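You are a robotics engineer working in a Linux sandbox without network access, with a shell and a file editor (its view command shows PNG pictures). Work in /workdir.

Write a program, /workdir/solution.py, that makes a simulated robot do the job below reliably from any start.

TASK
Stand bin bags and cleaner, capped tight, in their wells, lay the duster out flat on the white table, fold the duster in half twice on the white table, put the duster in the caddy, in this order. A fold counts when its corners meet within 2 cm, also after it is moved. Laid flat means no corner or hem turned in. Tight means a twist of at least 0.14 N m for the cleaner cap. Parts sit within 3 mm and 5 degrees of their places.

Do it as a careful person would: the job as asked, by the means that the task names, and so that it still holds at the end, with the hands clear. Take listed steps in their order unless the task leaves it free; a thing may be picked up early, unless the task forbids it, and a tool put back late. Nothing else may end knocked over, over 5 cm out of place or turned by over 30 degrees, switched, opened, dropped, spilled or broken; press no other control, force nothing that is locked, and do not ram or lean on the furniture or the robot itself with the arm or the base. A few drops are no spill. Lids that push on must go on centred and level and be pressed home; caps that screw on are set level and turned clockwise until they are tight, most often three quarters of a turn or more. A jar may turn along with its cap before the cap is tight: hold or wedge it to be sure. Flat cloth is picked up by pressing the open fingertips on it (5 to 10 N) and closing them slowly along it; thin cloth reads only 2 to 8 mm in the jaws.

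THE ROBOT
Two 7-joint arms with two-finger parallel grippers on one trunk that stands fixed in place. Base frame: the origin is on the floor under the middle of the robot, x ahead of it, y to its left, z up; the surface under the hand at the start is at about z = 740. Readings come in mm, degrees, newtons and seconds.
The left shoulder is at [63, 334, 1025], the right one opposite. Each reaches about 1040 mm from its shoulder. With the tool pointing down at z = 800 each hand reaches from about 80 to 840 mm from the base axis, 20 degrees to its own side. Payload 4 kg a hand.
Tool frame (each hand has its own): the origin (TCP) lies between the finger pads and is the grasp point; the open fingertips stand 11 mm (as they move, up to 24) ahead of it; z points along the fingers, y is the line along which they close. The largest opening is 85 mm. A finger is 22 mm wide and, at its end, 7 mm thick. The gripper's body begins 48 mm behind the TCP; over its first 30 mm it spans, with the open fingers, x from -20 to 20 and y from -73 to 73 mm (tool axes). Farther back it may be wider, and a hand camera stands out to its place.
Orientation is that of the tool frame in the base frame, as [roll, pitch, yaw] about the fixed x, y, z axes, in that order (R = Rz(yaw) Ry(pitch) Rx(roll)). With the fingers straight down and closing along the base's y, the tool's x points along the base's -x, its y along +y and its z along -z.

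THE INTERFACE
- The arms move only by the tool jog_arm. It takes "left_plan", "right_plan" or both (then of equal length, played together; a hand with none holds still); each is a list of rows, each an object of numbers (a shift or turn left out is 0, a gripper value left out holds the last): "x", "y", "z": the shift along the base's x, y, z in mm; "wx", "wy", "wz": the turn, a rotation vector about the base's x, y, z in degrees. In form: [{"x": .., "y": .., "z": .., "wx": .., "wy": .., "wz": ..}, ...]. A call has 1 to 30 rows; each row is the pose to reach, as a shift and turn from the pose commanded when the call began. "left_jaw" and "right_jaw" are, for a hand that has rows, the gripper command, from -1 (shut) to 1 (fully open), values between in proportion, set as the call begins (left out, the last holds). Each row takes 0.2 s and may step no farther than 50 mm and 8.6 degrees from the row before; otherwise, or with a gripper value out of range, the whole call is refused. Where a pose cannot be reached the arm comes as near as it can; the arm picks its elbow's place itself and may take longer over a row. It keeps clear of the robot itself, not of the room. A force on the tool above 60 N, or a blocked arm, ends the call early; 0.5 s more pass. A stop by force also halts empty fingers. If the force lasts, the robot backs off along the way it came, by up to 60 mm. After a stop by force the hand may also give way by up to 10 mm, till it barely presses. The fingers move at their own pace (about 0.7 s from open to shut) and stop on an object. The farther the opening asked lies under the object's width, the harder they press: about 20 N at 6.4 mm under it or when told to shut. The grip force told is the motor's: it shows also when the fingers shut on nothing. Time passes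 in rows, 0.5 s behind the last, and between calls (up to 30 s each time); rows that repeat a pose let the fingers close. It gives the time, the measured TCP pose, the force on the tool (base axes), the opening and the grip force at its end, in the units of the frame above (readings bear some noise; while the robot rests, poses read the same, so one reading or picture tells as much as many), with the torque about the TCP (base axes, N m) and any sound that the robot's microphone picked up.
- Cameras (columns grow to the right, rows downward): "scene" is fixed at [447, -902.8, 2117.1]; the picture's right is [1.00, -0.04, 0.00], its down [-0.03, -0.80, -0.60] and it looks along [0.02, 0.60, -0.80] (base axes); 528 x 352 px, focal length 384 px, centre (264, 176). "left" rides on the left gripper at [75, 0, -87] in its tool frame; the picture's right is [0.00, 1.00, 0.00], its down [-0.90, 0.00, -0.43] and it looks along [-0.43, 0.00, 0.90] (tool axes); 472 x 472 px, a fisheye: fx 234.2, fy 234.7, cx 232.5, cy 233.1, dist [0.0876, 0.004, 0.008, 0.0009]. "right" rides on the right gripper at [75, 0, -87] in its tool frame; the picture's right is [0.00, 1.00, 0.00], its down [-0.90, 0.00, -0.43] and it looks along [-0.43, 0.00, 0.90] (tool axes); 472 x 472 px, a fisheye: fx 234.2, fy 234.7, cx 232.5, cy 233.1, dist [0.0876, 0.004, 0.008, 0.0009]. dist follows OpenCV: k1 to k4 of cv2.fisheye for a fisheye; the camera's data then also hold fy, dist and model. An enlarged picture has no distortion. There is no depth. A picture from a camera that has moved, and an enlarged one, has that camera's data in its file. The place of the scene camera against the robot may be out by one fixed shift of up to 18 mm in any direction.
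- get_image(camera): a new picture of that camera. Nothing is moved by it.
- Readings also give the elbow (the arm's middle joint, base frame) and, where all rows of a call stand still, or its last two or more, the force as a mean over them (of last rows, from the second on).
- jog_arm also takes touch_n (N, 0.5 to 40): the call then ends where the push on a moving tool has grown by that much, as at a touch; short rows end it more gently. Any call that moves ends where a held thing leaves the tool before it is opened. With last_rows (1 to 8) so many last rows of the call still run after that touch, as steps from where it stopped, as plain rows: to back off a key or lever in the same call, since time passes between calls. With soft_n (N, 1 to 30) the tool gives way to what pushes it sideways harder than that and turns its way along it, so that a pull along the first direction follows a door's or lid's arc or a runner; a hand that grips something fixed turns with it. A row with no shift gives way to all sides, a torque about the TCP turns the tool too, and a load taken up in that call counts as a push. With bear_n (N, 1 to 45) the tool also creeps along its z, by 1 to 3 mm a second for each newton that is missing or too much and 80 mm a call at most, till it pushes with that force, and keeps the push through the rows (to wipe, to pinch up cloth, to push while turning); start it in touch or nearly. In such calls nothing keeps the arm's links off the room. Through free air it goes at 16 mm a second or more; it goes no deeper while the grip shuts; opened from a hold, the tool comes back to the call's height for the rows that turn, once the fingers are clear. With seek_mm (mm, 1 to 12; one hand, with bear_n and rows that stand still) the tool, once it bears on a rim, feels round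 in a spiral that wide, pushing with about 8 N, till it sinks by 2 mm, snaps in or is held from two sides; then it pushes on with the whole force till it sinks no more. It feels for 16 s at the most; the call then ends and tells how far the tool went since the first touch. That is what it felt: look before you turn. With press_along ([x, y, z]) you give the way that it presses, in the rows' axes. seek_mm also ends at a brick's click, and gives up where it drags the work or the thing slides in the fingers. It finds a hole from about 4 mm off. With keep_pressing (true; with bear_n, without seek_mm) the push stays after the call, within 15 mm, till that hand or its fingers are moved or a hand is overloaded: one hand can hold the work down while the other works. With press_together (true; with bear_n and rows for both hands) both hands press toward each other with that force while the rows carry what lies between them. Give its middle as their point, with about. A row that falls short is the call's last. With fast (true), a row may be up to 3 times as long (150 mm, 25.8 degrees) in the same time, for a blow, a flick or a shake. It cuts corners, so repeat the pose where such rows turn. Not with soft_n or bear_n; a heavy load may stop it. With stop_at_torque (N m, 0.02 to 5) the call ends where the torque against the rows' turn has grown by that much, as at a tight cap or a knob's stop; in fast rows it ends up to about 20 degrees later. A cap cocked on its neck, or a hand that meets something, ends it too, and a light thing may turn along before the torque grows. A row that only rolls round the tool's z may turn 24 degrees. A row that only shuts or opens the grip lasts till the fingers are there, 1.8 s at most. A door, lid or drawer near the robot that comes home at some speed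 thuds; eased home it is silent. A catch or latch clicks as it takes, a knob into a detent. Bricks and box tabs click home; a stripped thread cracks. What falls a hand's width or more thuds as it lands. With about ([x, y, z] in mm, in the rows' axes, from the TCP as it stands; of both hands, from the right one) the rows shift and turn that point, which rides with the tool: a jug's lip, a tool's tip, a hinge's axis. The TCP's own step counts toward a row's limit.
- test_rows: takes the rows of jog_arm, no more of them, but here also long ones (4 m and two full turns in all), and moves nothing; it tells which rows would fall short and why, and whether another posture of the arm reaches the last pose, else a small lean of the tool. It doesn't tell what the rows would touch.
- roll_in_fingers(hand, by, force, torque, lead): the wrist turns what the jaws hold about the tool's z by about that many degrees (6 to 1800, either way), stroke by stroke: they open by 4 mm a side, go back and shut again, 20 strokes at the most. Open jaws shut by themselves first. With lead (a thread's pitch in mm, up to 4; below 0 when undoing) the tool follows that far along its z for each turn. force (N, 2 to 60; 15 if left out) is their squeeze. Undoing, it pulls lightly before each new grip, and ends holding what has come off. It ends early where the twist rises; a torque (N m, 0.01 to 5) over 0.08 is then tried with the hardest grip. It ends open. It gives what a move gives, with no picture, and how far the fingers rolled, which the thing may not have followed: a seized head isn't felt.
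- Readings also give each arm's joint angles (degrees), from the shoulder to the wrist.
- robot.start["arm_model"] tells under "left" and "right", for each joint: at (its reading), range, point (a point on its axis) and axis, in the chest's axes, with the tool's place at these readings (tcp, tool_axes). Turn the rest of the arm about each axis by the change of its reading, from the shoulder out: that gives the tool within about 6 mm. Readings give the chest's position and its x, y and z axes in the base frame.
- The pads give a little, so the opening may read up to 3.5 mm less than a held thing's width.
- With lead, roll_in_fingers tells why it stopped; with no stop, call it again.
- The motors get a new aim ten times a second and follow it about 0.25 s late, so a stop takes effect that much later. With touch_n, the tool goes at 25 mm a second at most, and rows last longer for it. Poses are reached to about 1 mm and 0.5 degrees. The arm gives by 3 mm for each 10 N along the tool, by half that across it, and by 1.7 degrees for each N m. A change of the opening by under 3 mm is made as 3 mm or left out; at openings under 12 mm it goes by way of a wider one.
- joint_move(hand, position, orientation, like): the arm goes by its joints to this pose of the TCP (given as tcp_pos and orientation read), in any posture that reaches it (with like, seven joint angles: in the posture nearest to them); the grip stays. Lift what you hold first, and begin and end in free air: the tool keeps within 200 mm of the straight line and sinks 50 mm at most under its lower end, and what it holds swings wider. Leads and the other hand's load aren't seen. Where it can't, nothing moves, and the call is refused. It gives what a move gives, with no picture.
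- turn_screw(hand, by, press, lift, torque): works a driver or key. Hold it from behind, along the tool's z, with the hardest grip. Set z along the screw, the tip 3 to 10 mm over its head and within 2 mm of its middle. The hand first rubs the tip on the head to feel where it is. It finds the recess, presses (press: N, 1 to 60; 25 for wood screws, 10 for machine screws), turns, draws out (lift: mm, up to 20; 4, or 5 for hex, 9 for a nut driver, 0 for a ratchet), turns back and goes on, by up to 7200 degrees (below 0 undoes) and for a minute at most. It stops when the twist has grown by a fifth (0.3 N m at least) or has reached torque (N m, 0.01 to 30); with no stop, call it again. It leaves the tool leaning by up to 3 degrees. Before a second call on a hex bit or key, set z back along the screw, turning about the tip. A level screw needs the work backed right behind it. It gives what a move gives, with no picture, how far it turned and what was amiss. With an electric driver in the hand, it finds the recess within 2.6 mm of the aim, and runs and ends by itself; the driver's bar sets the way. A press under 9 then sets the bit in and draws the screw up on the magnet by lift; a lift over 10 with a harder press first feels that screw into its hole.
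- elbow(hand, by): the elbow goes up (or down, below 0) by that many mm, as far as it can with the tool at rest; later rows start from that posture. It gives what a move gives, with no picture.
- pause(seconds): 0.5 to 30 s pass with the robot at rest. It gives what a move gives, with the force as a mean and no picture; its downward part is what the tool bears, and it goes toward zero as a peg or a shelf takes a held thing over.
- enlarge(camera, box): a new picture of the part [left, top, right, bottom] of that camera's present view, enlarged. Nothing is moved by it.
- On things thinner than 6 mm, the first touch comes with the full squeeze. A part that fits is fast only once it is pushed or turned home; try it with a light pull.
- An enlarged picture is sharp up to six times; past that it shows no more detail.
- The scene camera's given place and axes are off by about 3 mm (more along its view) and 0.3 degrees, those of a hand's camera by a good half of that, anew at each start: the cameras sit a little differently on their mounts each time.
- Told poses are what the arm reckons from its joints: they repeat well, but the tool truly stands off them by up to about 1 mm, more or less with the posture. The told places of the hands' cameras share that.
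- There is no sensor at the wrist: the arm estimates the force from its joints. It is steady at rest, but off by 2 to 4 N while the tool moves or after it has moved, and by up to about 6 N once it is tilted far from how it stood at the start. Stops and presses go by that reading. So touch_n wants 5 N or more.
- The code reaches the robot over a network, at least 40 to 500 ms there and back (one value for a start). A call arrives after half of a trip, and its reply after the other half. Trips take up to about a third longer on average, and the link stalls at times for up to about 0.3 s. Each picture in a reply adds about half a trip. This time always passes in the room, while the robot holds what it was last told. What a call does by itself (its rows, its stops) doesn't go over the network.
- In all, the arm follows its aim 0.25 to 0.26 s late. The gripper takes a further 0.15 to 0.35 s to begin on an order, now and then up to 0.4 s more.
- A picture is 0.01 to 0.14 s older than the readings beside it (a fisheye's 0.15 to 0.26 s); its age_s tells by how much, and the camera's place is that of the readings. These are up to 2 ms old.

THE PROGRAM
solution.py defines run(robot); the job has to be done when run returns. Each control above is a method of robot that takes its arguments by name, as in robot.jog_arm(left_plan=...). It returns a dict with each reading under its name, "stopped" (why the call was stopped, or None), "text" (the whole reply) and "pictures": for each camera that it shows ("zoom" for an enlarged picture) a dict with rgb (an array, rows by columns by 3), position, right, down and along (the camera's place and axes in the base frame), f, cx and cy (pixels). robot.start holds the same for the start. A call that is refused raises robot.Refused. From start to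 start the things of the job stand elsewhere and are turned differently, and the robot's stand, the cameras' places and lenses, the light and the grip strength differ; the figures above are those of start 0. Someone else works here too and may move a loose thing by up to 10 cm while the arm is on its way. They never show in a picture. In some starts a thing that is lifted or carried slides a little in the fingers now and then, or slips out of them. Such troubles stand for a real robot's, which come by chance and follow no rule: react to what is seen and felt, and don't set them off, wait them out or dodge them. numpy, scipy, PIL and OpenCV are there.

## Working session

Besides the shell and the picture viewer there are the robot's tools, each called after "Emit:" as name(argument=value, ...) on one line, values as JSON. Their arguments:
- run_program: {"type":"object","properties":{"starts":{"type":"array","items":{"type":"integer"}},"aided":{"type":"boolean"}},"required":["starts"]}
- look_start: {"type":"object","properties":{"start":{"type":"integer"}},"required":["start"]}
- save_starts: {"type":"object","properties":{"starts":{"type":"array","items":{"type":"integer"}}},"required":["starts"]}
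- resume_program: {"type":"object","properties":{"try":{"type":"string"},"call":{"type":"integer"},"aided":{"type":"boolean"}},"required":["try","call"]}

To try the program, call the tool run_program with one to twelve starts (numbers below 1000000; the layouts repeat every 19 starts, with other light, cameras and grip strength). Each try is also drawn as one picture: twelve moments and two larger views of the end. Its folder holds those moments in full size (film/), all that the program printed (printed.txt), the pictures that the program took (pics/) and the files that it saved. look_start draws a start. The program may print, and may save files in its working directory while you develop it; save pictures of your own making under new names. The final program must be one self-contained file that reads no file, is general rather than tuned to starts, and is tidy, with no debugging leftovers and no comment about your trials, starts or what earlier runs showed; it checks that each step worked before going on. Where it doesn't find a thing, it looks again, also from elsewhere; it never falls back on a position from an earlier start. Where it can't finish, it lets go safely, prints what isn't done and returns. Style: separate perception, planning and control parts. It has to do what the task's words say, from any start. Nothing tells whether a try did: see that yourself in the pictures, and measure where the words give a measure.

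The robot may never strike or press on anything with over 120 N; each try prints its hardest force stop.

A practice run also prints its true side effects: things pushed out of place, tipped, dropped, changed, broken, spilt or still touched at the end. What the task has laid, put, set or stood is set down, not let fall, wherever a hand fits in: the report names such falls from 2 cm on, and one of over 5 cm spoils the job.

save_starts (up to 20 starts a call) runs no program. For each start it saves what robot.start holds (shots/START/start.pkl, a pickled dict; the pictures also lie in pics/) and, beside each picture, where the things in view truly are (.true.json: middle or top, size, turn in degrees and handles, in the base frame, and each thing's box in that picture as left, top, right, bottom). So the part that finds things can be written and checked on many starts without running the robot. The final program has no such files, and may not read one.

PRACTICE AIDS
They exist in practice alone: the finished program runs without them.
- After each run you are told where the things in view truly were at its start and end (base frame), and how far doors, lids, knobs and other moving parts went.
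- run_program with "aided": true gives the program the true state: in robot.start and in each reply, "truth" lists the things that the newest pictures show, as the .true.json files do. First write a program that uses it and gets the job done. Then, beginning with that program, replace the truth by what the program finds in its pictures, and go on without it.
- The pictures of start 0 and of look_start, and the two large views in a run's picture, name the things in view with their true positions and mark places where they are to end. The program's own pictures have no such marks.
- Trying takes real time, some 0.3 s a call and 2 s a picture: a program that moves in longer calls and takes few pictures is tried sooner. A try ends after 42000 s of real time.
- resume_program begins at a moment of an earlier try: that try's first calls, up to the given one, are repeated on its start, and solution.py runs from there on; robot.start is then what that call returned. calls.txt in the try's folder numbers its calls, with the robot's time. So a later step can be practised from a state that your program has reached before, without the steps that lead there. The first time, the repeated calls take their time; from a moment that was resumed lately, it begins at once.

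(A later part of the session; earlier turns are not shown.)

```bash
cd /workdir; cat src/h_things.py
```

```text
# ----------------------------------------------------------------------
# Looking round
# ----------------------------------------------------------------------

CLEAR_Z = 960.0
REST = {"left": Pose(vec(400, 540, 1050), 200.0), "right": Pose(vec(430, -400, 1050), 180.0)}


class Scene:
    """What has been seen on the table, and the looks that find it."""

    def __init__(self, rig):
        self.rig = rig
        self.table = None
        self.caddy = None
        self.standing = {}
        self.lying = {}
        self.load = None

    def without(self, *things):
        return {thing: top for thing, top in self.standing.items() if thing not in things}

    def go(self, pose, opening=None):
        """Take the right hand to the pose over whatever stands in the way, and check its load."""
        if not self.load:
            self.rig.travel("right", pose, CLEAR_Z, opening=opening, hold=1)
            return
        height = passing_height(self.rig.pose("right"), pose, self.load, self.standing, self.caddy)
        self.rig.travel("right", pose, height, step=30, hold=1)
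        self.check_load()

    def check_load(self):
        if self.rig.opening("right") < self.load.width - 6:
            thing, self.load = self.load.thing, None
            self.rig.stay(["right"], 2, opening=self.rig.opening("right") + 10)
            raise Trouble(f"the {thing.name} is not between the fingers")

    def look_from(self, target, distance, yaw=180.0):
        if self.load:
            distance = max(distance, WELL_RIM_Z + 20 + self.load.hang - CAMERA_ON_TOOL[2] - target[2])
        self.go(viewing_pose("right", target, distance, yaw), opening=FULLY_OPEN)

    def locate_table(self):
        for place in ((430, 300), (370, 420), (470, 500), (330, 340)):
            self.rig.move({"left": Pose(vec(*place, 1050), 180.0)}, hold=1)
            self.table = find_table(self.rig.picture("left"))
            if self.table:
                self.rig.move({"left": REST["left"]})
                return
        raise Trouble("the white table's edges were not found")

    def locate_caddy(self):
        """Find the caddy from above its middle, where its rim is its outline."""
        spots = [self.table.low + spot for spot in vec((290, 300), (290, 550), (400, 200), (150, 350))]
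        middle = self.caddy.middle if self.caddy else spots.pop(0)
        for _ in range(8):
            target = at_height(middle, CADDY_RIM_Z)
            self.look_from(target, 305)
            outline = blue_patch([self.rig.picture("right"), self.rig.close_up("right", target, (135, 175))],
                                 self.table)
            if outline is None:
                if not spots:
                    break
                middle = spots.pop(0)
                continue
            caddy, middle = fit_caddy(outline), (outline.min(0) + outline.max(0)) / 2
            if caddy and norm(caddy.middle - target[:2]) < 70:
                self.caddy = caddy
                return
        raise Trouble("the caddy was not found")

    def top_of(self, thing, near, yaw=180.0, reach=25.0):
        """The middle of the thing's top, seen from straight above; None if it is not near there."""
        for look in range(4):
            self.look_from(near, 175, yaw)
            camera = self.rig.close_up("right", near, reach + thing.radius)
            top, clearness = find_rims(camera, thing, near, reach)
            if clearness > 0.5 and norm(top - near) < 5:
                return top
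            if clearness > 0.35 and norm(top - near) >= 5:
                near, reach = top, 12.0
            elif look == 0 or clearness > 0.35:
                yaw += 40 if yaw < 200 else -40
            else:
                break
        return None

    def locate_well(self, well):
        """The well's rim, seen with the hand over the tray."""
        for _ in range(3):
            near = at_height(self.caddy.place(*WELL_PLACES[well]), WELL_RIM_Z)
            top = self.top_of(well, near, heading(self.caddy.to_tray), reach=10.0)
            if top is not None:
                return top
            self.locate_caddy()
        raise Trouble(f"the {well.name} was not found")

    def calibrate_camera(self):
        """Measure how far the right camera's view is off, by seeing one well from two sides."""
        first = self.locate_well(SMALL_WELL)
        first_axes = self.rig.axes("right")
        second = self.top_of(SMALL_WELL, first, self.rig.pose("right").yaw + 170, reach=8.0)
        if second is not None:
            error = np.linalg.solve((first_axes - self.rig.axes("right"))[:2, :2], (first - second)[:2])
            if norm(error) < 6:
                self.rig.camera_error["right"] += np.append(error, 0)

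    def side_views(self, depth, places):
        """Slanting views to both sides from each place along the table, `depth` in from its near edge."""
        views = []
        for along in places:
            self.look_from(at_height(self.table.low + vec(depth, along), TABLE_Z), 320)
            views += [SideView(self.rig.enlarged("right", box), self.table)
                      for box in ([25, 30, 255, 260], [215, 30, 445, 260])]
        return views

    def survey(self, things):
        """Find the things, standing or lying, looking from more places while one is missing."""
        self.standing = self.without(*things)
        self.lying = {}
        area = self.table.low, self.table.low + vec(520, 820)
        views = []
        for depth, places in ((170, (80, 250, 420, 590)), (330, (650, 450, 250, 80)), (90, (160, 340, 520, 720))):
            views += self.side_views(depth, places)
            things = [thing for thing in things if not self._stands(thing, likely_places(views, thing, *area))
                      and not self._lies(thing, likely_places(views[-8:], thing, *area,
                                                              level_axes(range(0, 360, 15)), step=6.0))]
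            if not things:
                return
        raise Lost(f"the {things[0].name} was not found on the table")

    def _stands(self, thing, places):
        for match, middle, _ in places[:3]:
            top = self.top_of(thing, at_height(middle, TABLE_Z + thing.height)) if match > 0.3 else None
            if top is not None:
                self.standing[thing] = top
                return True
        return False

    def _lies(self, thing, places):
        return any(match > 0.25 and self.sees_lying(thing, middle) for match, middle, _ in places[:3])

    def sees_lying(self, thing, near):
        """Whether the thing, seen from straight above, lies on its side near there."""
        for _ in range(3):
            self.look_from(near, 260)
            views = [SideView(self.rig.close_up("right", near, 120), self.table)]
            _, middle, axis = likely_places(views, thing, near - 50, near + 50, level_axes(range(0, 360, 10)))[0]
            places = likely_places(views, thing, middle - 8, middle + 8,
                                   level_axes(heading(axis) + np.arange(-24, 25, 2)), step=1.0)
            places = [place for place in places if place[0] > max(places[0][0] - 0.04, 0.5)]
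            if not places:
                return False
            middle, axis = (np.mean([place[part] for place in places], axis=0) for part in (1, 2))
            if norm(middle - near) < 20:
                self.lying[thing] = middle, unit(axis)
                return True
            near = middle
        return False

    def locate(self, thing):
        """The thing's top as it stands now, searched for anew if it has moved; None if it lies on its side."""
        top = self.top_of(thing, self.standing[thing]) if thing in self.standing else None
        if top is not None:
            self.standing[thing] = top
        elif not (thing in self.lying and self.sees_lying(thing, self.lying[thing][0])):
            self.survey([thing])
        return self.standing.get(thing)


# ----------------------------------------------------------------------
# Bin bags and cleaner
# ----------------------------------------------------------------------

class Stowing:
    """Stands the bin bags and the cleaner, capped tight, in their wells."""

    LEAST_TWIST = 0.22

    def __init__(self, rig, scene):
        self.rig, self.scene = rig, scene

    def persist(self, step, *arguments, tries=5):
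        """Do the step, and begin it anew with empty hands as long as it meets trouble."""
        for left in reversed(range(tries)):
            try:
                return step(*arguments)
            except Trouble as trouble:
                print(f"Trouble: {trouble}.")
                self.free_hands()
                if not left or isinstance(trouble, Lost):
                    raise

    def free_hands(self):
        if self.scene.load:
            try:
                self.set_on_table(self.rig.point("right")[:2])
            except Trouble as trouble:
                print(f"Trouble: {trouble}.")
        self.let_go_of_bottle()
        self.scene.go(self.rig.pose("right").at(CLEAR_Z))

    # Picking and placing

    def pick(self, thing):
        rig, scene, hold = self.rig, self.scene, HOLDS[thing]
        top = self.upright_top(thing)
        opening = hold.width + 26
        pose = clearest_grasp("right", top + vec(0, 0, hold.hang - thing.height), opening, scene.without(thing),
                              scene.caddy)
        scene.go(pose.at(top[2] + 35), opening)
        rig.aim("right", pose.at(top[2] + 35))
        if not rig.move({"right": pose}, touch_n=10):
            raise Trouble(f"the fingers met something on their way round the {thing.name}")
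        if not self.closes_on(hold.width):
            raise Trouble(f"the fingers did not close on the {thing.name}")
        scene.load = hold
        del scene.standing[thing]

    def closes_on(self, width):
        """Shut the right hand; if it holds nothing that wide, open it again and say so."""
        self.rig.stay(["right"], 3, opening=0)
        if abs(self.rig.opening("right") - width + 1) < 4:
            return True
        self.rig.stay(["right"], 2, opening=width + 24)
        return False

    def lower(self, place, rim_z, floor_z):
        """Lower the load past `rim_z` till it stands on `floor_z`; tell whether it got over halfway."""
        rig, hang = self.rig, self.scene.load.hang
        above = Pose(at_height(place, rim_z + hang + 14), rig.pose("right").yaw)
        self.scene.go(above)
        rig.aim("right", above)
        for seek in (rim_z > floor_z, False):
            rig.move({"right": rig.pose("right").at(floor_z + hang + 1)}, touch_n=7, step=3)
            self.scene.check_load()
            rig.stay(["right"], 3, bear_n=6)
            if rig.point("right")[2] - hang < max((rim_z + floor_z) / 2, TABLE_Z + 12):
                return True
            if seek:
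                rig.stay(["right"], 2, bear_n=10, seek_mm=6)
        return False

    def let_go(self, floor_z):
        rig, scene = self.rig, self.scene
        hold, scene.load = scene.load, None
        scene.standing[hold.thing] = at_height(rig.point("right"), floor_z + hold.thing.height)
        rig.stay(["right"], 2, opening=hold.width + 22)
        rig.move({"right": rig.pose("right").at(CLEAR_Z)}, step=30)

    def set_on_table(self, wanted, room=100):
        scene = self.scene
        for _ in range(3):
            spot = free_spot(wanted, scene.table, scene.caddy, scene.standing, room)
            if self.lower(spot, TABLE_Z, TABLE_Z):
                break
            wanted = spot + vec(60, 40)
        self.let_go(TABLE_Z)

    def stand_in_well(self, thing, well):
        scene = self.scene
        self.pick(thing)
        rim = scene.locate_well(well)
        if not self.lower(rim, WELL_RIM_Z, CADDY_FLOOR_Z):
            raise Trouble(f"the {thing.name} did not go down into the {well.name}")
        self.let_go(CADDY_FLOOR_Z)
        top = scene.top_of(thing, scene.standing[thing], reach=12.0)
        scene.locate_caddy()
        if top is None or norm(top[:2] - scene.caddy.place(*WELL_PLACES[well])) > 10:
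            raise Trouble(f"the {thing.name} is not seen upright in the {well.name}")

    # Things that have slipped and fallen over

    def upright_top(self, thing):
        """The thing's top, once it stands the right way up."""
        scene = self.scene
        for _ in range(5):
            top = scene.locate(thing)
            if top is None:
                self.stand_up(thing)
            elif thing is CAP and shows_hollow(self.rig.close_up("right", top, 25), top):
                self.turn_cap_over(top)
            else:
                return top
        raise Trouble(f"the {thing.name} could not be stood up")

    def work_site(self, *things):
        """A free spot beside the caddy that both hands reach."""
        scene = self.scene
        wanted = vec(max(scene.table.low[0] + 90, 400), scene.caddy.middle[1] + 240)
        return free_spot(wanted, scene.table, scene.caddy, scene.without(*things), 140)

    def stand_up(self, thing):
        rig, scene = self.rig, self.scene
        site = self.work_site(thing) + vec(20, 60)
        self.shift_fallen(thing, *scene.lying.pop(thing), site)
        if not scene.sees_lying(thing, at_height(site, TABLE_Z + thing.radius)):
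            raise Trouble(f"the {thing.name} is not where it was laid")
        middle, axis = scene.lying.pop(thing)
        if thing in (BOTTLE, CAPPED):
            label = middle + axis * (np.mean(thing.marked) - thing.height / 2)
            self.straddle(at_height(label - axis * 52, TABLE_Z + 27), axis, 2 * thing.radius)
            if self.closes_on(2 * thing.radius):
                rig.stay(["right"], 2, opening=2 * thing.radius + 24)
            else:
                middle, axis = 2 * label - middle, -axis
        grip_height = min(92.0, 0.76 * thing.height)
        self.tip(thing, middle + axis * (grip_height - thing.height / 2), axis, grip_height)
        scene.standing[thing] = at_height(middle + axis * (grip_height - thing.height / 2), TABLE_Z + thing.height)

    def turn_cap_over(self, top):
        site = self.work_site(CAP) + vec(20, 60)
        del self.scene.standing[CAP]
        self.shift_fallen(CAP, top, vec(0, 1, 0), site)
        self.tip(CAP, at_height(site, top[2] - 5), vec(0, -1, 0), CAP.radius)
        self.tip(CAP, at_height(site, TABLE_Z + CAP.radius), vec(0, -1, 0), CAP.height - 5)
        self.scene.standing[CAP] = at_height(site, top[2])

    def straddle(self, point, axis, width, then_turn=0.0):
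        """Bring the open fingers down on both sides of something that runs along `axis`."""
        pose = Pose(point, yaw_closing_along("right", point, vec(-axis[1], axis[0]), then_turn))
        self.scene.go(pose.shifted(z=60), width + 24)
        self.rig.move({"right": pose}, touch_n=12)

    def shift_fallen(self, thing, middle, axis, site):
        """Lay the thing along y on the site, where the hand can lean over it from either end."""
        rig, scene = self.rig, self.scene
        turn, width = wrap(90 - heading(axis), 180), 2 * thing.radius
        for aside in (0, 16, -16):
            self.straddle(at_height(middle + vec(-axis[1], axis[0], 0) * aside, TABLE_Z + 27), axis, width, turn)
            if self.closes_on(width):
                break
        else:
            raise Trouble(f"the fingers did not close on the fallen {thing.name}")
        scene.load = Hold(replace(thing, radius=thing.height / 2 + 10), 31, width)
        scene.go(Pose(at_height(site, TABLE_Z + 50), rig.pose("right").yaw + turn))
        scene.load = None
        self.put_down(TABLE_Z + 24, width)

    def tip(self, thing, point, axis, rest_height):
        """Turn the thing a quarter, so that the end toward `axis` comes up and `point` rests that high."""
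        rig, width = self.rig, 2 * thing.radius
        yaw = yaw_closing_along("right", point, vec(-axis[1], axis[0]))
        before = Pose(point, yaw, -45 * axis[:2]).backed(12)
        after = Pose(at_height(point, TABLE_Z + rest_height + 25), yaw, 45 * axis[:2]).backed(12)
        self.scene.go(before.backed(55), width + 24)
        rig.move({"right": before}, touch_n=12)
        if not self.closes_on(width):
            raise Trouble(f"the fingers did not close on the fallen {thing.name}")
        rig.move({"right": [before.at(after.point[2]), after]}, step=25, hold=1)
        self.put_down(after.point[2] - 28, width)

    def put_down(self, lowest, width):
        rig = self.rig
        rig.move({"right": rig.pose("right").at(lowest)}, touch_n=6, step=3)
        rig.stay(["right"], 2, opening=width + 24)
        clear = rig.pose("right").backed(55)
        rig.move({"right": [clear, clear.at(CLEAR_Z)]}, step=[15, 45])

    # The cap

    def cap_cleaner(self):
        """Stand the bottle where both hands reach it, hold it, set the cap on and turn it tight."""
        scene = self.scene
        if CAPPED not in scene.standing:
            site = self.work_site(BOTTLE)
            if BOTTLE not in scene.standing or norm(scene.standing[BOTTLE][:2] - site) > 30:
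                self.pick(BOTTLE)
                self.set_on_table(site, 140)
            self.pick(CAP)
            self.hold_bottle(BOTTLE)
            self.set_cap_on()
        else:
            self.hold_bottle(CAPPED)
        self.tighten_cap()
        self.let_go_of_bottle()

    def hold_bottle(self, bottle):
        rig, scene = self.rig, self.scene

        def seen():
            top = scene.top_of(bottle, scene.standing[bottle])
            if top is None:
                del scene.standing[bottle]
                raise Trouble("the bottle is not where it was set down")
            scene.standing[bottle] = top
            return side_hold(top)

        hold = seen()
        rig.move({"left": [Pose(at_height(hold.point + vec(0, 260, 0), CLEAR_Z), hold.yaw, hold.lean * 0.7),
                           hold.backed(75).shifted(z=60), hold.backed(75)]}, opening=FULLY_OPEN)
        hold = seen()
        rig.aim("left", hold.backed(70))
        if not rig.move({"left": hold}, touch_n=10):
            raise Trouble("the left hand met something on its way round the bottle")
        rig.stay(["left"], 3, opening=0)
        if abs(rig.opening("left") - 2 * bottle.radius + 2) > 4:
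            raise Trouble("the left hand did not close on the bottle")
        seen()

    def let_go_of_bottle(self):
        rig = self.rig
        pose = rig.pose("left")
        if norm(pose.lean) > 45:
            rig.stay(["left"], 2, opening=FULLY_OPEN)
            rig.move({"left": [pose.backed(75), pose.backed(75).shifted(y=60, z=120), REST["left"]]},
                     step=[20, 45, 45])

    def set_cap_on(self):
        rig, scene = self.rig, self.scene
        neck = scene.standing[BOTTLE]
        if not self.lower(neck, neck[2], neck[2] - 9):
            raise Trouble("the cap did not go down over the neck")
        rig.stay(["right"], 2, opening=50)
        scene.load = None
        del scene.standing[BOTTLE]
        scene.standing[CAPPED] = at_height(neck, TABLE_Z + CAPPED.height)

    def tighten_cap(self):
        """Turn the cap stroke by stroke till, twice running, it bears a twist well over the one asked for."""
        rig = self.rig
        top = self.scene.standing[CAPPED]
        grip = Pose(top + vec(0, 0, 8), easy_yaw("right", top) + 80)
        firm = 0
        for _ in range(12):
            if norm((rig.point("right") - top)[:2]) > 5:
                self.scene.go(grip.shifted(z=35), 56)
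            rig.move({"right": grip}, opening=50)
            rig.aim("right", grip)
            rig.stay(["right"], 2, opening=0)
            if abs(rig.opening("right") - 2 * CAP.radius) > 3:
                raise Trouble("the fingers did not close on the cap")
            rig.stay(["right"], 3, bear_n=8)
            start = rig.point("right")[2]
            rig.roll("right", -30 if firm else -160, bear_n=8, stop_at_torque=0.45)
            sunk = start - rig.point("right")[2]
            rig.roll("right", -8)
            borne = rig.twist("right") - rig.twist("left")
            rig.stay(["right"], 2, opening=50)
            twist = (borne - rig.twist("right") + rig.twist("left")) / 2
            print(f"Cap stroke: sank {sunk:.1f} mm, twist {twist:.2f} N m.")
            firm = firm + 1 if twist > self.LEAST_TWIST else 0
            grip = grip.shifted(z=-min(max(sunk, 0), 1.5))
            if firm == 2:
                rig.move({"right": rig.pose("right").at(CLEAR_Z)}, step=30)
                return
        raise Trouble("the cap did not get tight")
```

```bash
cd /workdir; cat src/b_vision.py; cat dev/devrig.py dev/head.py dev/viz.py dev/lastn.sh dev/exp5.py; cat tmp/trials.py
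```

```text
# ======================================================================
# Perception
# ======================================================================

class TopView:
    """Pictures from one viewpoint, redrawn as seen from straight above on the level z.

    Rows run along x and columns along y; later pictures cover earlier ones.
    """

    def __init__(self, cameras, centre, half, z, step):
        self.camera, self.z, self.step = cameras[0], z, step
        half = np.broadcast_to(np.asarray(half, float), 2)
        self.origin = np.asarray(centre, float)[:2] - half
        rows, columns = np.mgrid[:int(2 * half[0] / step), :int(2 * half[1] / step)]
        self.places = np.dstack([self.origin[0] + rows * step, self.origin[1] + columns * step,
                                 np.full(rows.shape, z)])
        self.rgb = np.ones(rows.shape + (3,), np.float32)
        self.seen = np.zeros(rows.shape, bool)
        for camera in cameras:
            pixels = camera.project(self.places).astype(np.float32)
            last = vec(*camera.rgb.shape[1::-1]) - 1
            margin = np.minimum(pixels, last - pixels).min(-1)
            share = np.where(self.seen, np.clip((margin - 2) / 12, 0, 1), margin > 0)[..., None]
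            drawn = cv2.remap(camera.rgb.astype(np.float32), pixels[..., 0], pixels[..., 1], cv2.INTER_CUBIC,
                              borderMode=cv2.BORDER_REPLICATE)
            self.rgb += (share * (drawn.clip(1, 255) - self.rgb)).astype(np.float32)
            self.seen |= margin > 0

    def place(self, cell):
        return self.origin + np.asarray(cell, float) * self.step

    def cell(self, place):
        return (np.asarray(place, float)[..., :2] - self.origin) / self.step

    def sample(self, image, places):
        cells = np.moveaxis(self.cell(places), -1, 0)
        return ndimage.map_coordinates(np.asarray(image, np.float32), cells, order=1, mode="nearest")

    def disc(self, diameter):
        size = int(diameter / self.step) | 1
        return cv2.getStructuringElement(cv2.MORPH_ELLIPSE, (size, size))

    def morph(self, image, operation, diameter):
        if image.dtype == bool:
            return cv2.morphologyEx(image.astype(np.uint8), operation, self.disc(diameter)) > 0
        return cv2.morphologyEx(image, operation, self.disc(diameter))

    def blur(self, image, sigma):
        return cv2.GaussianBlur(np.asarray(image, np.float32), (0, 0), sigma / self.step)

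    def outline_of(self, mask):
        contours, _ = cv2.findContours(mask.astype(np.uint8), cv2.RETR_EXTERNAL, cv2.CHAIN_APPROX_NONE)
        return self.place(max(contours, key=len)[:, 0, ::-1]) if contours else np.zeros((0, 2))


def largest_patch(mask):
    labels, count = ndimage.label(mask)
    if not count:
        return mask
    return ndimage.binary_fill_holes(labels == 1 + np.argmax(np.bincount(labels.ravel())[1:]))


def colour_gains(rgb):
    """The factors that take out the colour cast which the brightest grey parts of a picture show."""
    pixels = rgb.reshape(-1, 3)[::7].astype(float)
    grey = pixels[pixels.min(1) > 0.7 * pixels.max(1)]
    white = grey[grey.sum(1) >= np.percentile(grey.sum(1), 70)].mean(0)
    return (white.mean() / white).astype(np.float32)


def ramp(values, low, high):
    return np.clip((values - low) / (high - low), 0, 1)


def colour_shares(rgb):
    """How much each pixel is of the caddy's blue, of the cleaner's teal, and black."""
    red, green, blue = np.moveaxis(rgb.astype(np.float32), -1, 0)
    blueness = ramp(np.minimum(blue - red, 2.5 * (blue - green)) / (blue + 10), 0.12, 0.24)
    teal = ramp((green - red) / (green + 10), 0.05, 0.2) * ramp((green - blue) / (green + 10), 0.0, 0.05)
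    teal *= ramp((blue - red) / (green + 10), -0.02, 0.04)
    black = ramp(green / np.percentile(green, 85), 0.6, 0.4) * (1 - blueness) * (1 - teal)
    return {"blue": blueness, "teal": teal, "black": black}


# ----------------------------------------------------------------------
# Table and caddy
# ----------------------------------------------------------------------

@dataclass
class Table:
    """The white table's top, from its near right corner `low` to its far left corner `high`."""
    low: np.ndarray
    high: np.ndarray

    def holds(self, places, margin=0.0):
        places = np.asarray(places)[..., :2]
        return ((places > self.low + margin) & (places < self.high - margin)).all(-1)


def find_table(camera):
    """The table, from a picture of its near and left edges; None if they do not show."""
    view = TopView([camera], (370, 400), (230, 400), TABLE_Z, 2.0)
    light = np.log(view.blur(view.rgb.mean(-1), 1.5) + 10)
    grey = view.blur(view.rgb[..., 2], 2) > 0.7 * view.blur(view.rgb[..., 1], 2) - 3
    usable = view.morph(view.seen & grey, cv2.MORPH_ERODE, 16)
    usable[:6] = usable[-6:] = usable[:, :6] = usable[:, -6:] = False

    def edges(light, usable, sign):
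        light = ndimage.uniform_filter1d(light, 7, axis=1)
        rise = np.roll(light, -1, axis=0) - np.roll(light, 1, axis=0)
        step = rise - (np.roll(rise, 4, axis=0) + np.roll(rise, -4, axis=0)) / 2
        sharp = np.tanh(np.minimum(np.abs(rise), np.abs(step)) / 0.04) * usable * np.where(rise * sign > 0, 1, 0.55)
        share = sharp.sum(1) / np.maximum(usable.sum(1), 0.6 * usable.shape[1])
        rising = np.where(share > 0.62, (np.abs(rise) * usable).sum(1), 0)
        return np.flatnonzero((rising > 0) & (rising == ndimage.maximum_filter1d(rising, 21)))

    middle = slice(0, int(view.cell(vec(0, 480))[1]))
    near = edges(light[:, middle], usable[:, middle], 1)
    if not len(near):
        return None
    top = slice(near[-1] + 5, near[-1] + 130)
    left = edges(light[top].T, usable[top].T, -1)
    left = left[left > middle.stop]
    if not len(left):
        return None
    corner = view.place((near[-1], left[0]))
    return Table(corner - vec(0, TABLE_SIZE[1]), corner + vec(TABLE_SIZE[0], 0))


CADDY_SIZE = vec(220, 300)
CADDY_RIM_Z = TABLE_Z + 30
WELL_RIM_Z = TABLE_Z + 45
CADDY_FLOOR_Z = TABLE_Z + 4
TRAY_HALF = 107.0


@dataclass
class Caddy:
    """The caddy's middle and the way from its wells to its tray."""
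    middle: np.ndarray
    to_tray: np.ndarray

    def place(self, across, along):
        return self.middle + vec(self.to_tray[1], -self.to_tray[0]) * across + self.to_tray * along

    def gap(self, places):
        """How far the places lie outside the caddy's walls."""
        offset = np.asarray(places)[..., :2] - self.middle
        local = np.abs(np.stack([cross2(offset.T, self.to_tray).T, offset @ self.to_tray], -1))
        return np.linalg.norm(np.maximum(local - CADDY_SIZE / 2, 0), axis=-1)

    @property
    def tray(self):
        return self.place(0, 40)


def blue_patch(cameras, table):
    """The outline of the largest blue patch over the table, at the height of the caddy's rim."""
    view = TopView(cameras, (table.low + table.high) / 2, TABLE_SIZE / 2, CADDY_RIM_Z, 1.5)
    mask = view.morph((colour_shares(view.rgb)["blue"] > 0.5) & view.seen, cv2.MORPH_OPEN, 4)
    outline = view.outline_of(largest_patch(view.morph(mask, cv2.MORPH_CLOSE, 12)))
    return outline if len(outline) > 200 else None


def fit_caddy(outline):
    """The caddy, if the outline is that of its whole rim; the wells are taken to be to the right."""
    middle, sides, angle = cv2.minAreaRect(outline.astype(np.float32))
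    if np.abs(np.sort(sides) - CADDY_SIZE).max() > 9:
        return None
    lengthwise = direction(angle + (90 if sides[1] > sides[0] else 0))
    return Caddy(vec(*middle), lengthwise * np.sign(lengthwise[1]))


# ----------------------------------------------------------------------
# Round things
# ----------------------------------------------------------------------

@dataclass(frozen=True)
class Round:
    """A round thing.

    `rims` are the radii of the circles on its top, whose edge has the colour `top`, if any.
    Its side has the colour `side` at the `marked` heights and not at the `plain` ones.
    """
    name: str
    radius: float
    height: float
    rims: tuple
    top: str
    side: str = ""
    marked: tuple = ()
    plain: tuple = ()


ROLL = Round("bin bag roll", 18.0, 120.0, (18.0,), "black", "black", (8, 30, 53, 97, 113), (66, 84))
BOTTLE = Round("cleaner bottle", 25.0, 140.0, (3.5, 11.5, 12.5), "", "teal", (51, 96.5), (20, 36, 112))
CAP = Round("cleaner cap", 17.0, 21.0, (17.0,), "teal", "teal", (4, 17))
CAPPED = replace(BOTTLE, name="capped cleaner", height=147.0, rims=CAP.rims, top=CAP.top)
SMALL_WELL = Round("small well", 23.0, 45.0, (20.8, 22.6), "blue")
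LARGE_WELL = Round("large well", 30.0, 45.0, (25.8, 28.0, 29.9), "blue")
WELL_PLACES = {SMALL_WELL: (-56, -112), LARGE_WELL: (52, -112)}


class SideView:
    """One picture's colours, for asking where on the table a round thing shows."""

    def __init__(self, camera, table):
        self.camera, self.table = camera, table
        self.shares = colour_shares(camera.rgb)

    def _sample(self, colour, points, against_table):
        pixels = self.camera.project(points)
        share = ndimage.map_coordinates(self.shares[colour], np.moveaxis(pixels[..., ::-1], -1, 0), order=1)
        if colour == "black" and against_table:
            share *= self.table.holds(self.camera.slide(points, TABLE_Z), 3)
        return share

    def match(self, thing, feet, axis):
        """From 0 to 1, how like the thing the picture is where it would run from `feet` along `axis`."""
        front = self.camera.position - feet
        front -= np.outer(front @ axis, axis)
        front /= np.linalg.norm(front, axis=1, keepdims=True) + 1e-9
        side = np.cross(axis, front)

        def share(height, offsets, against_table=True):
            return np.mean([self._sample(thing.side, feet + axis * height + front * ahead + side * aside,
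                                         against_table) for ahead, aside in offsets], axis=0)

        def facing(height):
            return share(height, [direction(angle) * thing.radius for angle in (-50, -17, 17, 50)],
                         against_table=height * axis[2] < 20)

        beside = [(0, -thing.radius - 7), (0, thing.radius + 7)]
        marks = [facing(height) - 0.7 * share(height, beside) for height in thing.marked]
        plain = np.mean([facing(height) for height in thing.plain or (-6, thing.height + 6)], axis=0)
        if thing is CAP and axis[2]:
            marks.append(share(thing.height, [(ahead, aside) for ahead in (-10, 0, 10) for aside in (-10, 0, 10)]))
            plain = share(thing.height, [(-thing.radius - 7, 0)]) + share(0, [(thing.radius + 7, 0)])
        return (np.min(marks, axis=0) + np.mean(marks, axis=0)) / 2 - 0.6 * plain


def level_axes(angles):
    return [np.append(direction(angle), 0) for angle in angles]


def likely_places(views, thing, low, high, axes=((0, 0, 1),), step=3.0):
    """(match, middle, axis) of the places between two corners that look most like the thing."""
    grid = np.mgrid[low[0]:high[0]:step, low[1]:high[1]:step].reshape(2, -1).T
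    found = []
    for axis in np.asarray(axes, float):
        height = thing.height / 2 if axis[2] else thing.radius
        middles = np.column_stack([grid, np.full(len(grid), TABLE_Z + height)])
        matches = np.array([view.match(thing, middles - axis * thing.height / 2, axis) for view in views])
        match = (np.sort(matches, axis=0)[-2:].mean(0)).clip(0)
        for _ in range(3):
            best = match.argmax()
            found.append((float(match[best]), middles[best], axis))
            match[np.linalg.norm(grid - grid[best], axis=1) < 30] = 0
    return sorted(found, key=lambda place: -place[0])


def find_rims(camera, thing, near, reach):
    """The middle of the thing's top within `reach` of `near`, and from 0 to 1 how clearly it shows."""
    outer = max(thing.rims) + 2
    view = TopView([camera], near, reach + outer, near[2], 0.25)
    slope_x, slope_y = np.gradient(np.log(view.blur(view.rgb[..., 0], 0.3) + 10))
    slope = (slope_x + 1j * slope_y) * view.seen
    edges = slope ** 2 / (np.abs(slope) ** 2 + 0.007 ** 2)
    half = int(outer / view.step)
    x, y = np.mgrid[-half:half + 1, -half:half + 1] * view.step
    rings = sum(np.exp(-0.5 * ((np.hypot(x, y) - radius) / 0.25) ** 2) for radius in thing.rims)
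    score = signal.fftconvolve(edges, rings / rings.sum() * np.exp(-2j * np.arctan2(y, x)), "same").real
    score[np.linalg.norm(view.places[..., :2] - near[:2], axis=-1) > reach] = 0
    peak = np.unravel_index(score.argmax(), score.shape)
    if score[peak] <= 0:
        return near, 0.0
    labels, _ = ndimage.label(score > 0.85 * score[peak])
    middle = view.place(ndimage.center_of_mass(score * (labels == labels[peak])))
    rim = middle + np.array([direction(angle) for angle in range(0, 360, 10)]) * (outer - 3)
    shares = {colour: view.sample(share, rim).mean() for colour, share in colour_shares(view.rgb).items()}
    fits = shares[thing.top] > 0.4 if thing.top else shares["blue"] + shares["teal"] < 0.4
    return at_height(middle, near[2]), float(score[peak] * fits)


def shows_hollow(camera, top):
    """Whether the cap, seen from straight above, shows its dark inside."""
    view = TopView([camera], top, CAP.radius, top[2], 0.5)
    spokes = np.array([direction(angle) for angle in range(0, 360, 10)])
    inside, rim = (view.sample(view.rgb[..., 1], top[:2] + spokes * radius) for radius in (9, 15))
    return np.median(inside / rim) < 0.7
"""development only: logging wrapper"""
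import os,re,time,pickle,sys,traceback,json
sys.path.insert(0,'/workdir/dev')
from viz import *
class Spy:
    def __init__(s,robot):
        s._r=robot; s.start=robot.start; s.Refused=robot.Refused; s.n=0; s.t0=time.time(); s.truth=robot.start.get('truth',[]); s.f=open('log.txt','w'); s.t=robot.start.get('t',0)
        s.no=int(re.search(r'start(\d+)',os.getcwd()).group(1)); s.pics=[]
    def say(s,*a):
        print(f'[{s.n} t={s.t:.0f} r={time.time()-s.t0:.0f}]',*a,file=s.f,flush=True)
    def thing(s,name,key=None):
        L=[t for t in s.truth if t['name']==name and (key is None or key in t)]; return L[-1] if L else None
    def duster(s):
        d=s.thing('duster'); return (str([[int(a) for a in c] for c in d['own_corners']]).replace(' ','')+f" open={d['lies_open']} top={d['top_z']:.0f}") if d else ''
    def __getattr__(s,name):
        def call(**k):
            s.n+=1
            try: r=getattr(s._r,name)(**k)
            except s.Refused as e:
                s.say('REFUSED',name,e); raise
            if r.get('truth'):
                new=r['truth']; names={t['name'] for t in new}; s.truth=[t for t in s.truth if t['name'] not in names]+new
            if 't' in r:
                s.t=r['t']; hs=[h for h in ('left','right') if h+'_plan' in k or k.get('hand')==h] or ['left','right']
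                o=f"{name} "+' '.join(f'{a}={round(v,2) if isinstance(v,float) else v}' for a,v in k.items() if not a.endswith('_plan') and a not in('position','orientation','like'))
                for h in hs: o+=f" |{h[0]} n={len(k.get(h+'_plan',[]))} p={r[h+'_tcp_pos']} f={r[h+'_wrist_force']} tz={r[h+'_ft_torque'][2]} o={r[h+'_opening']} g={r[h+'_grip_force']} j={[round(a) for a in r[h+'_joint angles']]}".replace(', ',',')
                extra=[l for l in r['text'].split('\n') if not l.startswith(('left_','right_','t:','chest','left joints','right joints'))]
                if extra: o+=' !! '+' | '.join(extra)
                print(f'    c{s.n} t={s.t:.1f}',o,'#',s.duster(),file=s.f,flush=True)
            for c,p in r.get('pictures',{}).items():
                s.pics.append((s.n,k.get('camera'),[float(a) for a in p['position']],float(p['f']),float(p['cx']),s.truth))
            return r
        return call
    def keep(s,name,obj):
        pickle.dump(dict(obj=obj,truth=s.truth,call=s.n),open(f'k{s.n:03d}_{name}.pkl','wb'))
    def show(s,name,im): cv2.imwrite(f'v{s.n:03d}_{name}.png',im)
import glob,pickle,cv2,sys,re,json,time
sys.path.insert(0,'/workdir/dev')
from viz import *
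S=load_src(); globals().update({k:v for k,v in S.__dict__.items() if not k.startswith('__')})
def kept(run,name):
    f=sorted(glob.glob(f'/workdir/runs/{run}/k*_{name}.pkl'))[-1]; return pickle.load(open(f,'rb'))
def label(im,t): im=np.ascontiguousarray(im); cv2.putText(im,str(t),(4,14),0,0.5,(0,255,255),1); return im
def bgr(c): return np.clip(c.rgb[...,::-1],0,255).astype(np.uint8).copy()
def tr(T,name,key='centre'):
    return np.array([t for t in T if t['name']==name and key in t][-1][key])
import json, glob, os, sys, cv2, numpy as np
def load_src(parts=None):
    import types
    m=types.ModuleType('sol'); sys.modules['sol']=m
    for f in sorted(glob.glob('/workdir/src/*.py')):
        exec(compile(open(f).read(),f,'exec'),m.__dict__)
    return m
def load_pic(S,f,gains=None):
    d=json.load(open(f[:-4]+'.json')); d['rgb']=cv2.imread(f)[...,::-1].copy(); d['rgb']=d['rgb']*(gains if gains is not None else 1); return S.Camera(d)
def draw(v,corners=(),truth=(),gain=1.4,scale=1):
    im=np.clip(v.rgb[...,::-1]*gain,0,255).astype(np.uint8).copy()
    if scale!=1: im=cv2.resize(im,None,fx=scale,fy=scale,interpolation=cv2.INTER_CUBIC)
    px=lambda p: tuple(int(round(a)) for a in (v.cell(np.array(p)[:2])[::-1]+0.5)*scale-0.5)
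    for i,t in enumerate(truth):
        t=v.camera.slide(np.array(t,float),v.z); cv2.circle(im,px(t),7,(255,255,0),1); cv2.putText(im,str(i),px(t+[-6,6,0]),0,0.4,(255,255,0),1)
    for c in corners:
        for h in c.hems: cv2.line(im,px(c.tip),px(c.tip[:2]+18*np.array([np.cos(np.radians(h)),np.sin(np.radians(h))])),(0,0,255),1)
        cv2.putText(im,f'{c.score:.2f}',px(c.tip[:2]+[14,4]),0,0.4,(0,255,255),1)
    return im
def grid(ims,cols):
    H=max(i.shape[0] for i in ims); W=max(i.shape[1] for i in ims)
    ims=[cv2.copyMakeBorder(i if i.ndim==3 else cv2.cvtColor(i,cv2.COLOR_GRAY2BGR),0,H-i.shape[0],0,W-i.shape[1],cv2.BORDER_CONSTANT) for i in ims]
    cols=min(cols,len(ims))
    while len(ims)%cols: ims.append(np.zeros_like(ims[0]))
    return np.vstack([np.hstack(ims[j:j+cols]) for j in range(0,len(ims),cols)])
cd /workdir; ds=$(ls -d runs/* | tail -${1:-1})
for d in $ds; do echo "== $d"; grep -v '^    c' $d/log.txt | grep -v -E "\] (look|carry|release|leans)" | cut -c1-${2:-200}; grep '!!' $d/log.txt | sed 's/|.*!!/!!/' | cut -c1-200; done
python3 - $ds <<'PY'
import sys,glob,cv2,numpy as np
rows=[]
for d in sys.argv[1:]:
    ims=[cv2.imread(f) for f in sorted(glob.glob(d+'/v*.png'))]
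    ims=[cv2.resize(i,None,fx=330/i.shape[0],fy=330/i.shape[0],interpolation=cv2.INTER_AREA) for i in ims]
    row=[]
    for i in ims:
        if sum(j.shape[1] for j in row)+i.shape[1]>1700: rows.append(np.hstack(row)); row=[]
        row.append(i)
    if row: rows.append(np.hstack(row))
if not rows: cv2.imwrite("tmp/a.png",np.zeros((20,20,3),np.uint8))
if rows:
    W=max(r.shape[1] for r in rows); cv2.imwrite('tmp/a.png',np.vstack([cv2.copyMakeBorder(r,0,0,0,W-r.shape[1],0) for r in rows]))
PY
from exp4 import *
from exp1 import camd
def spy_on(spy):
    def wrapf(name,show):
        f=getattr(S,name)
        def g(*a,**k):
            r=f(*a,**k); spy.say(name,show(a,r)); return r
        setattr(S,name,g)
    def truth(th):
        t=spy.thing(th.name,'centre'); return np.array(t['centre'][:2]) if t else np.zeros(2)
    wrapf('likely_places',lambda a,r:(a[1].name,[(round(m,2),(p[:2]-truth(a[1])).round().tolist()) for m,p,_ in r[:3]]))
    wrapf('find_rims',lambda a,r:(a[1].name,(r[0][:2]-truth(a[1])).round(1).tolist(),round(r[1],2)))
    wrapf('find_table',lambda a,r:r); wrapf('fit_caddy',lambda a,r:r)
def run(robot):
    spy=Spy(robot); rig=Rig(spy); ims=[]; spy.duster=lambda:''; spy_on(spy)
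    try:
        exec(open('/workdir/tmp/trials.py').read(),{**globals(),**locals()})
    except Exception: spy.say(traceback.format_exc())
    if ims: spy.show('own',grid(ims,5))
exec(open('/workdir/dev/common.py').read())
sc=Scene(rig); sc.table=Table(vec(250,-662),vec(830,538)); sc.caddy=Caddy(vec(521,-371),vec(0,1))
fo=Folding(rig,sc); hands=fo.hands; hands.centre=vec(510,90)
rig.stay(['left'],1); ids=[1,2,3,0]; spy.say(layers(ids))
edge_lay(direction(-75),195,vec(234,332))
hands.rest('left')
rig.travel('right',viewing_pose('right',at_height(sc.caddy.tray,760),260),900,opening=85,hold=1); c=rig.close_up('right',at_height(sc.caddy.tray,760),120); spy.show('end',np.clip(c.rgb,0,255).astype(np.uint8)[...,::-1].copy()); spy.say('END',layers(ids))
```

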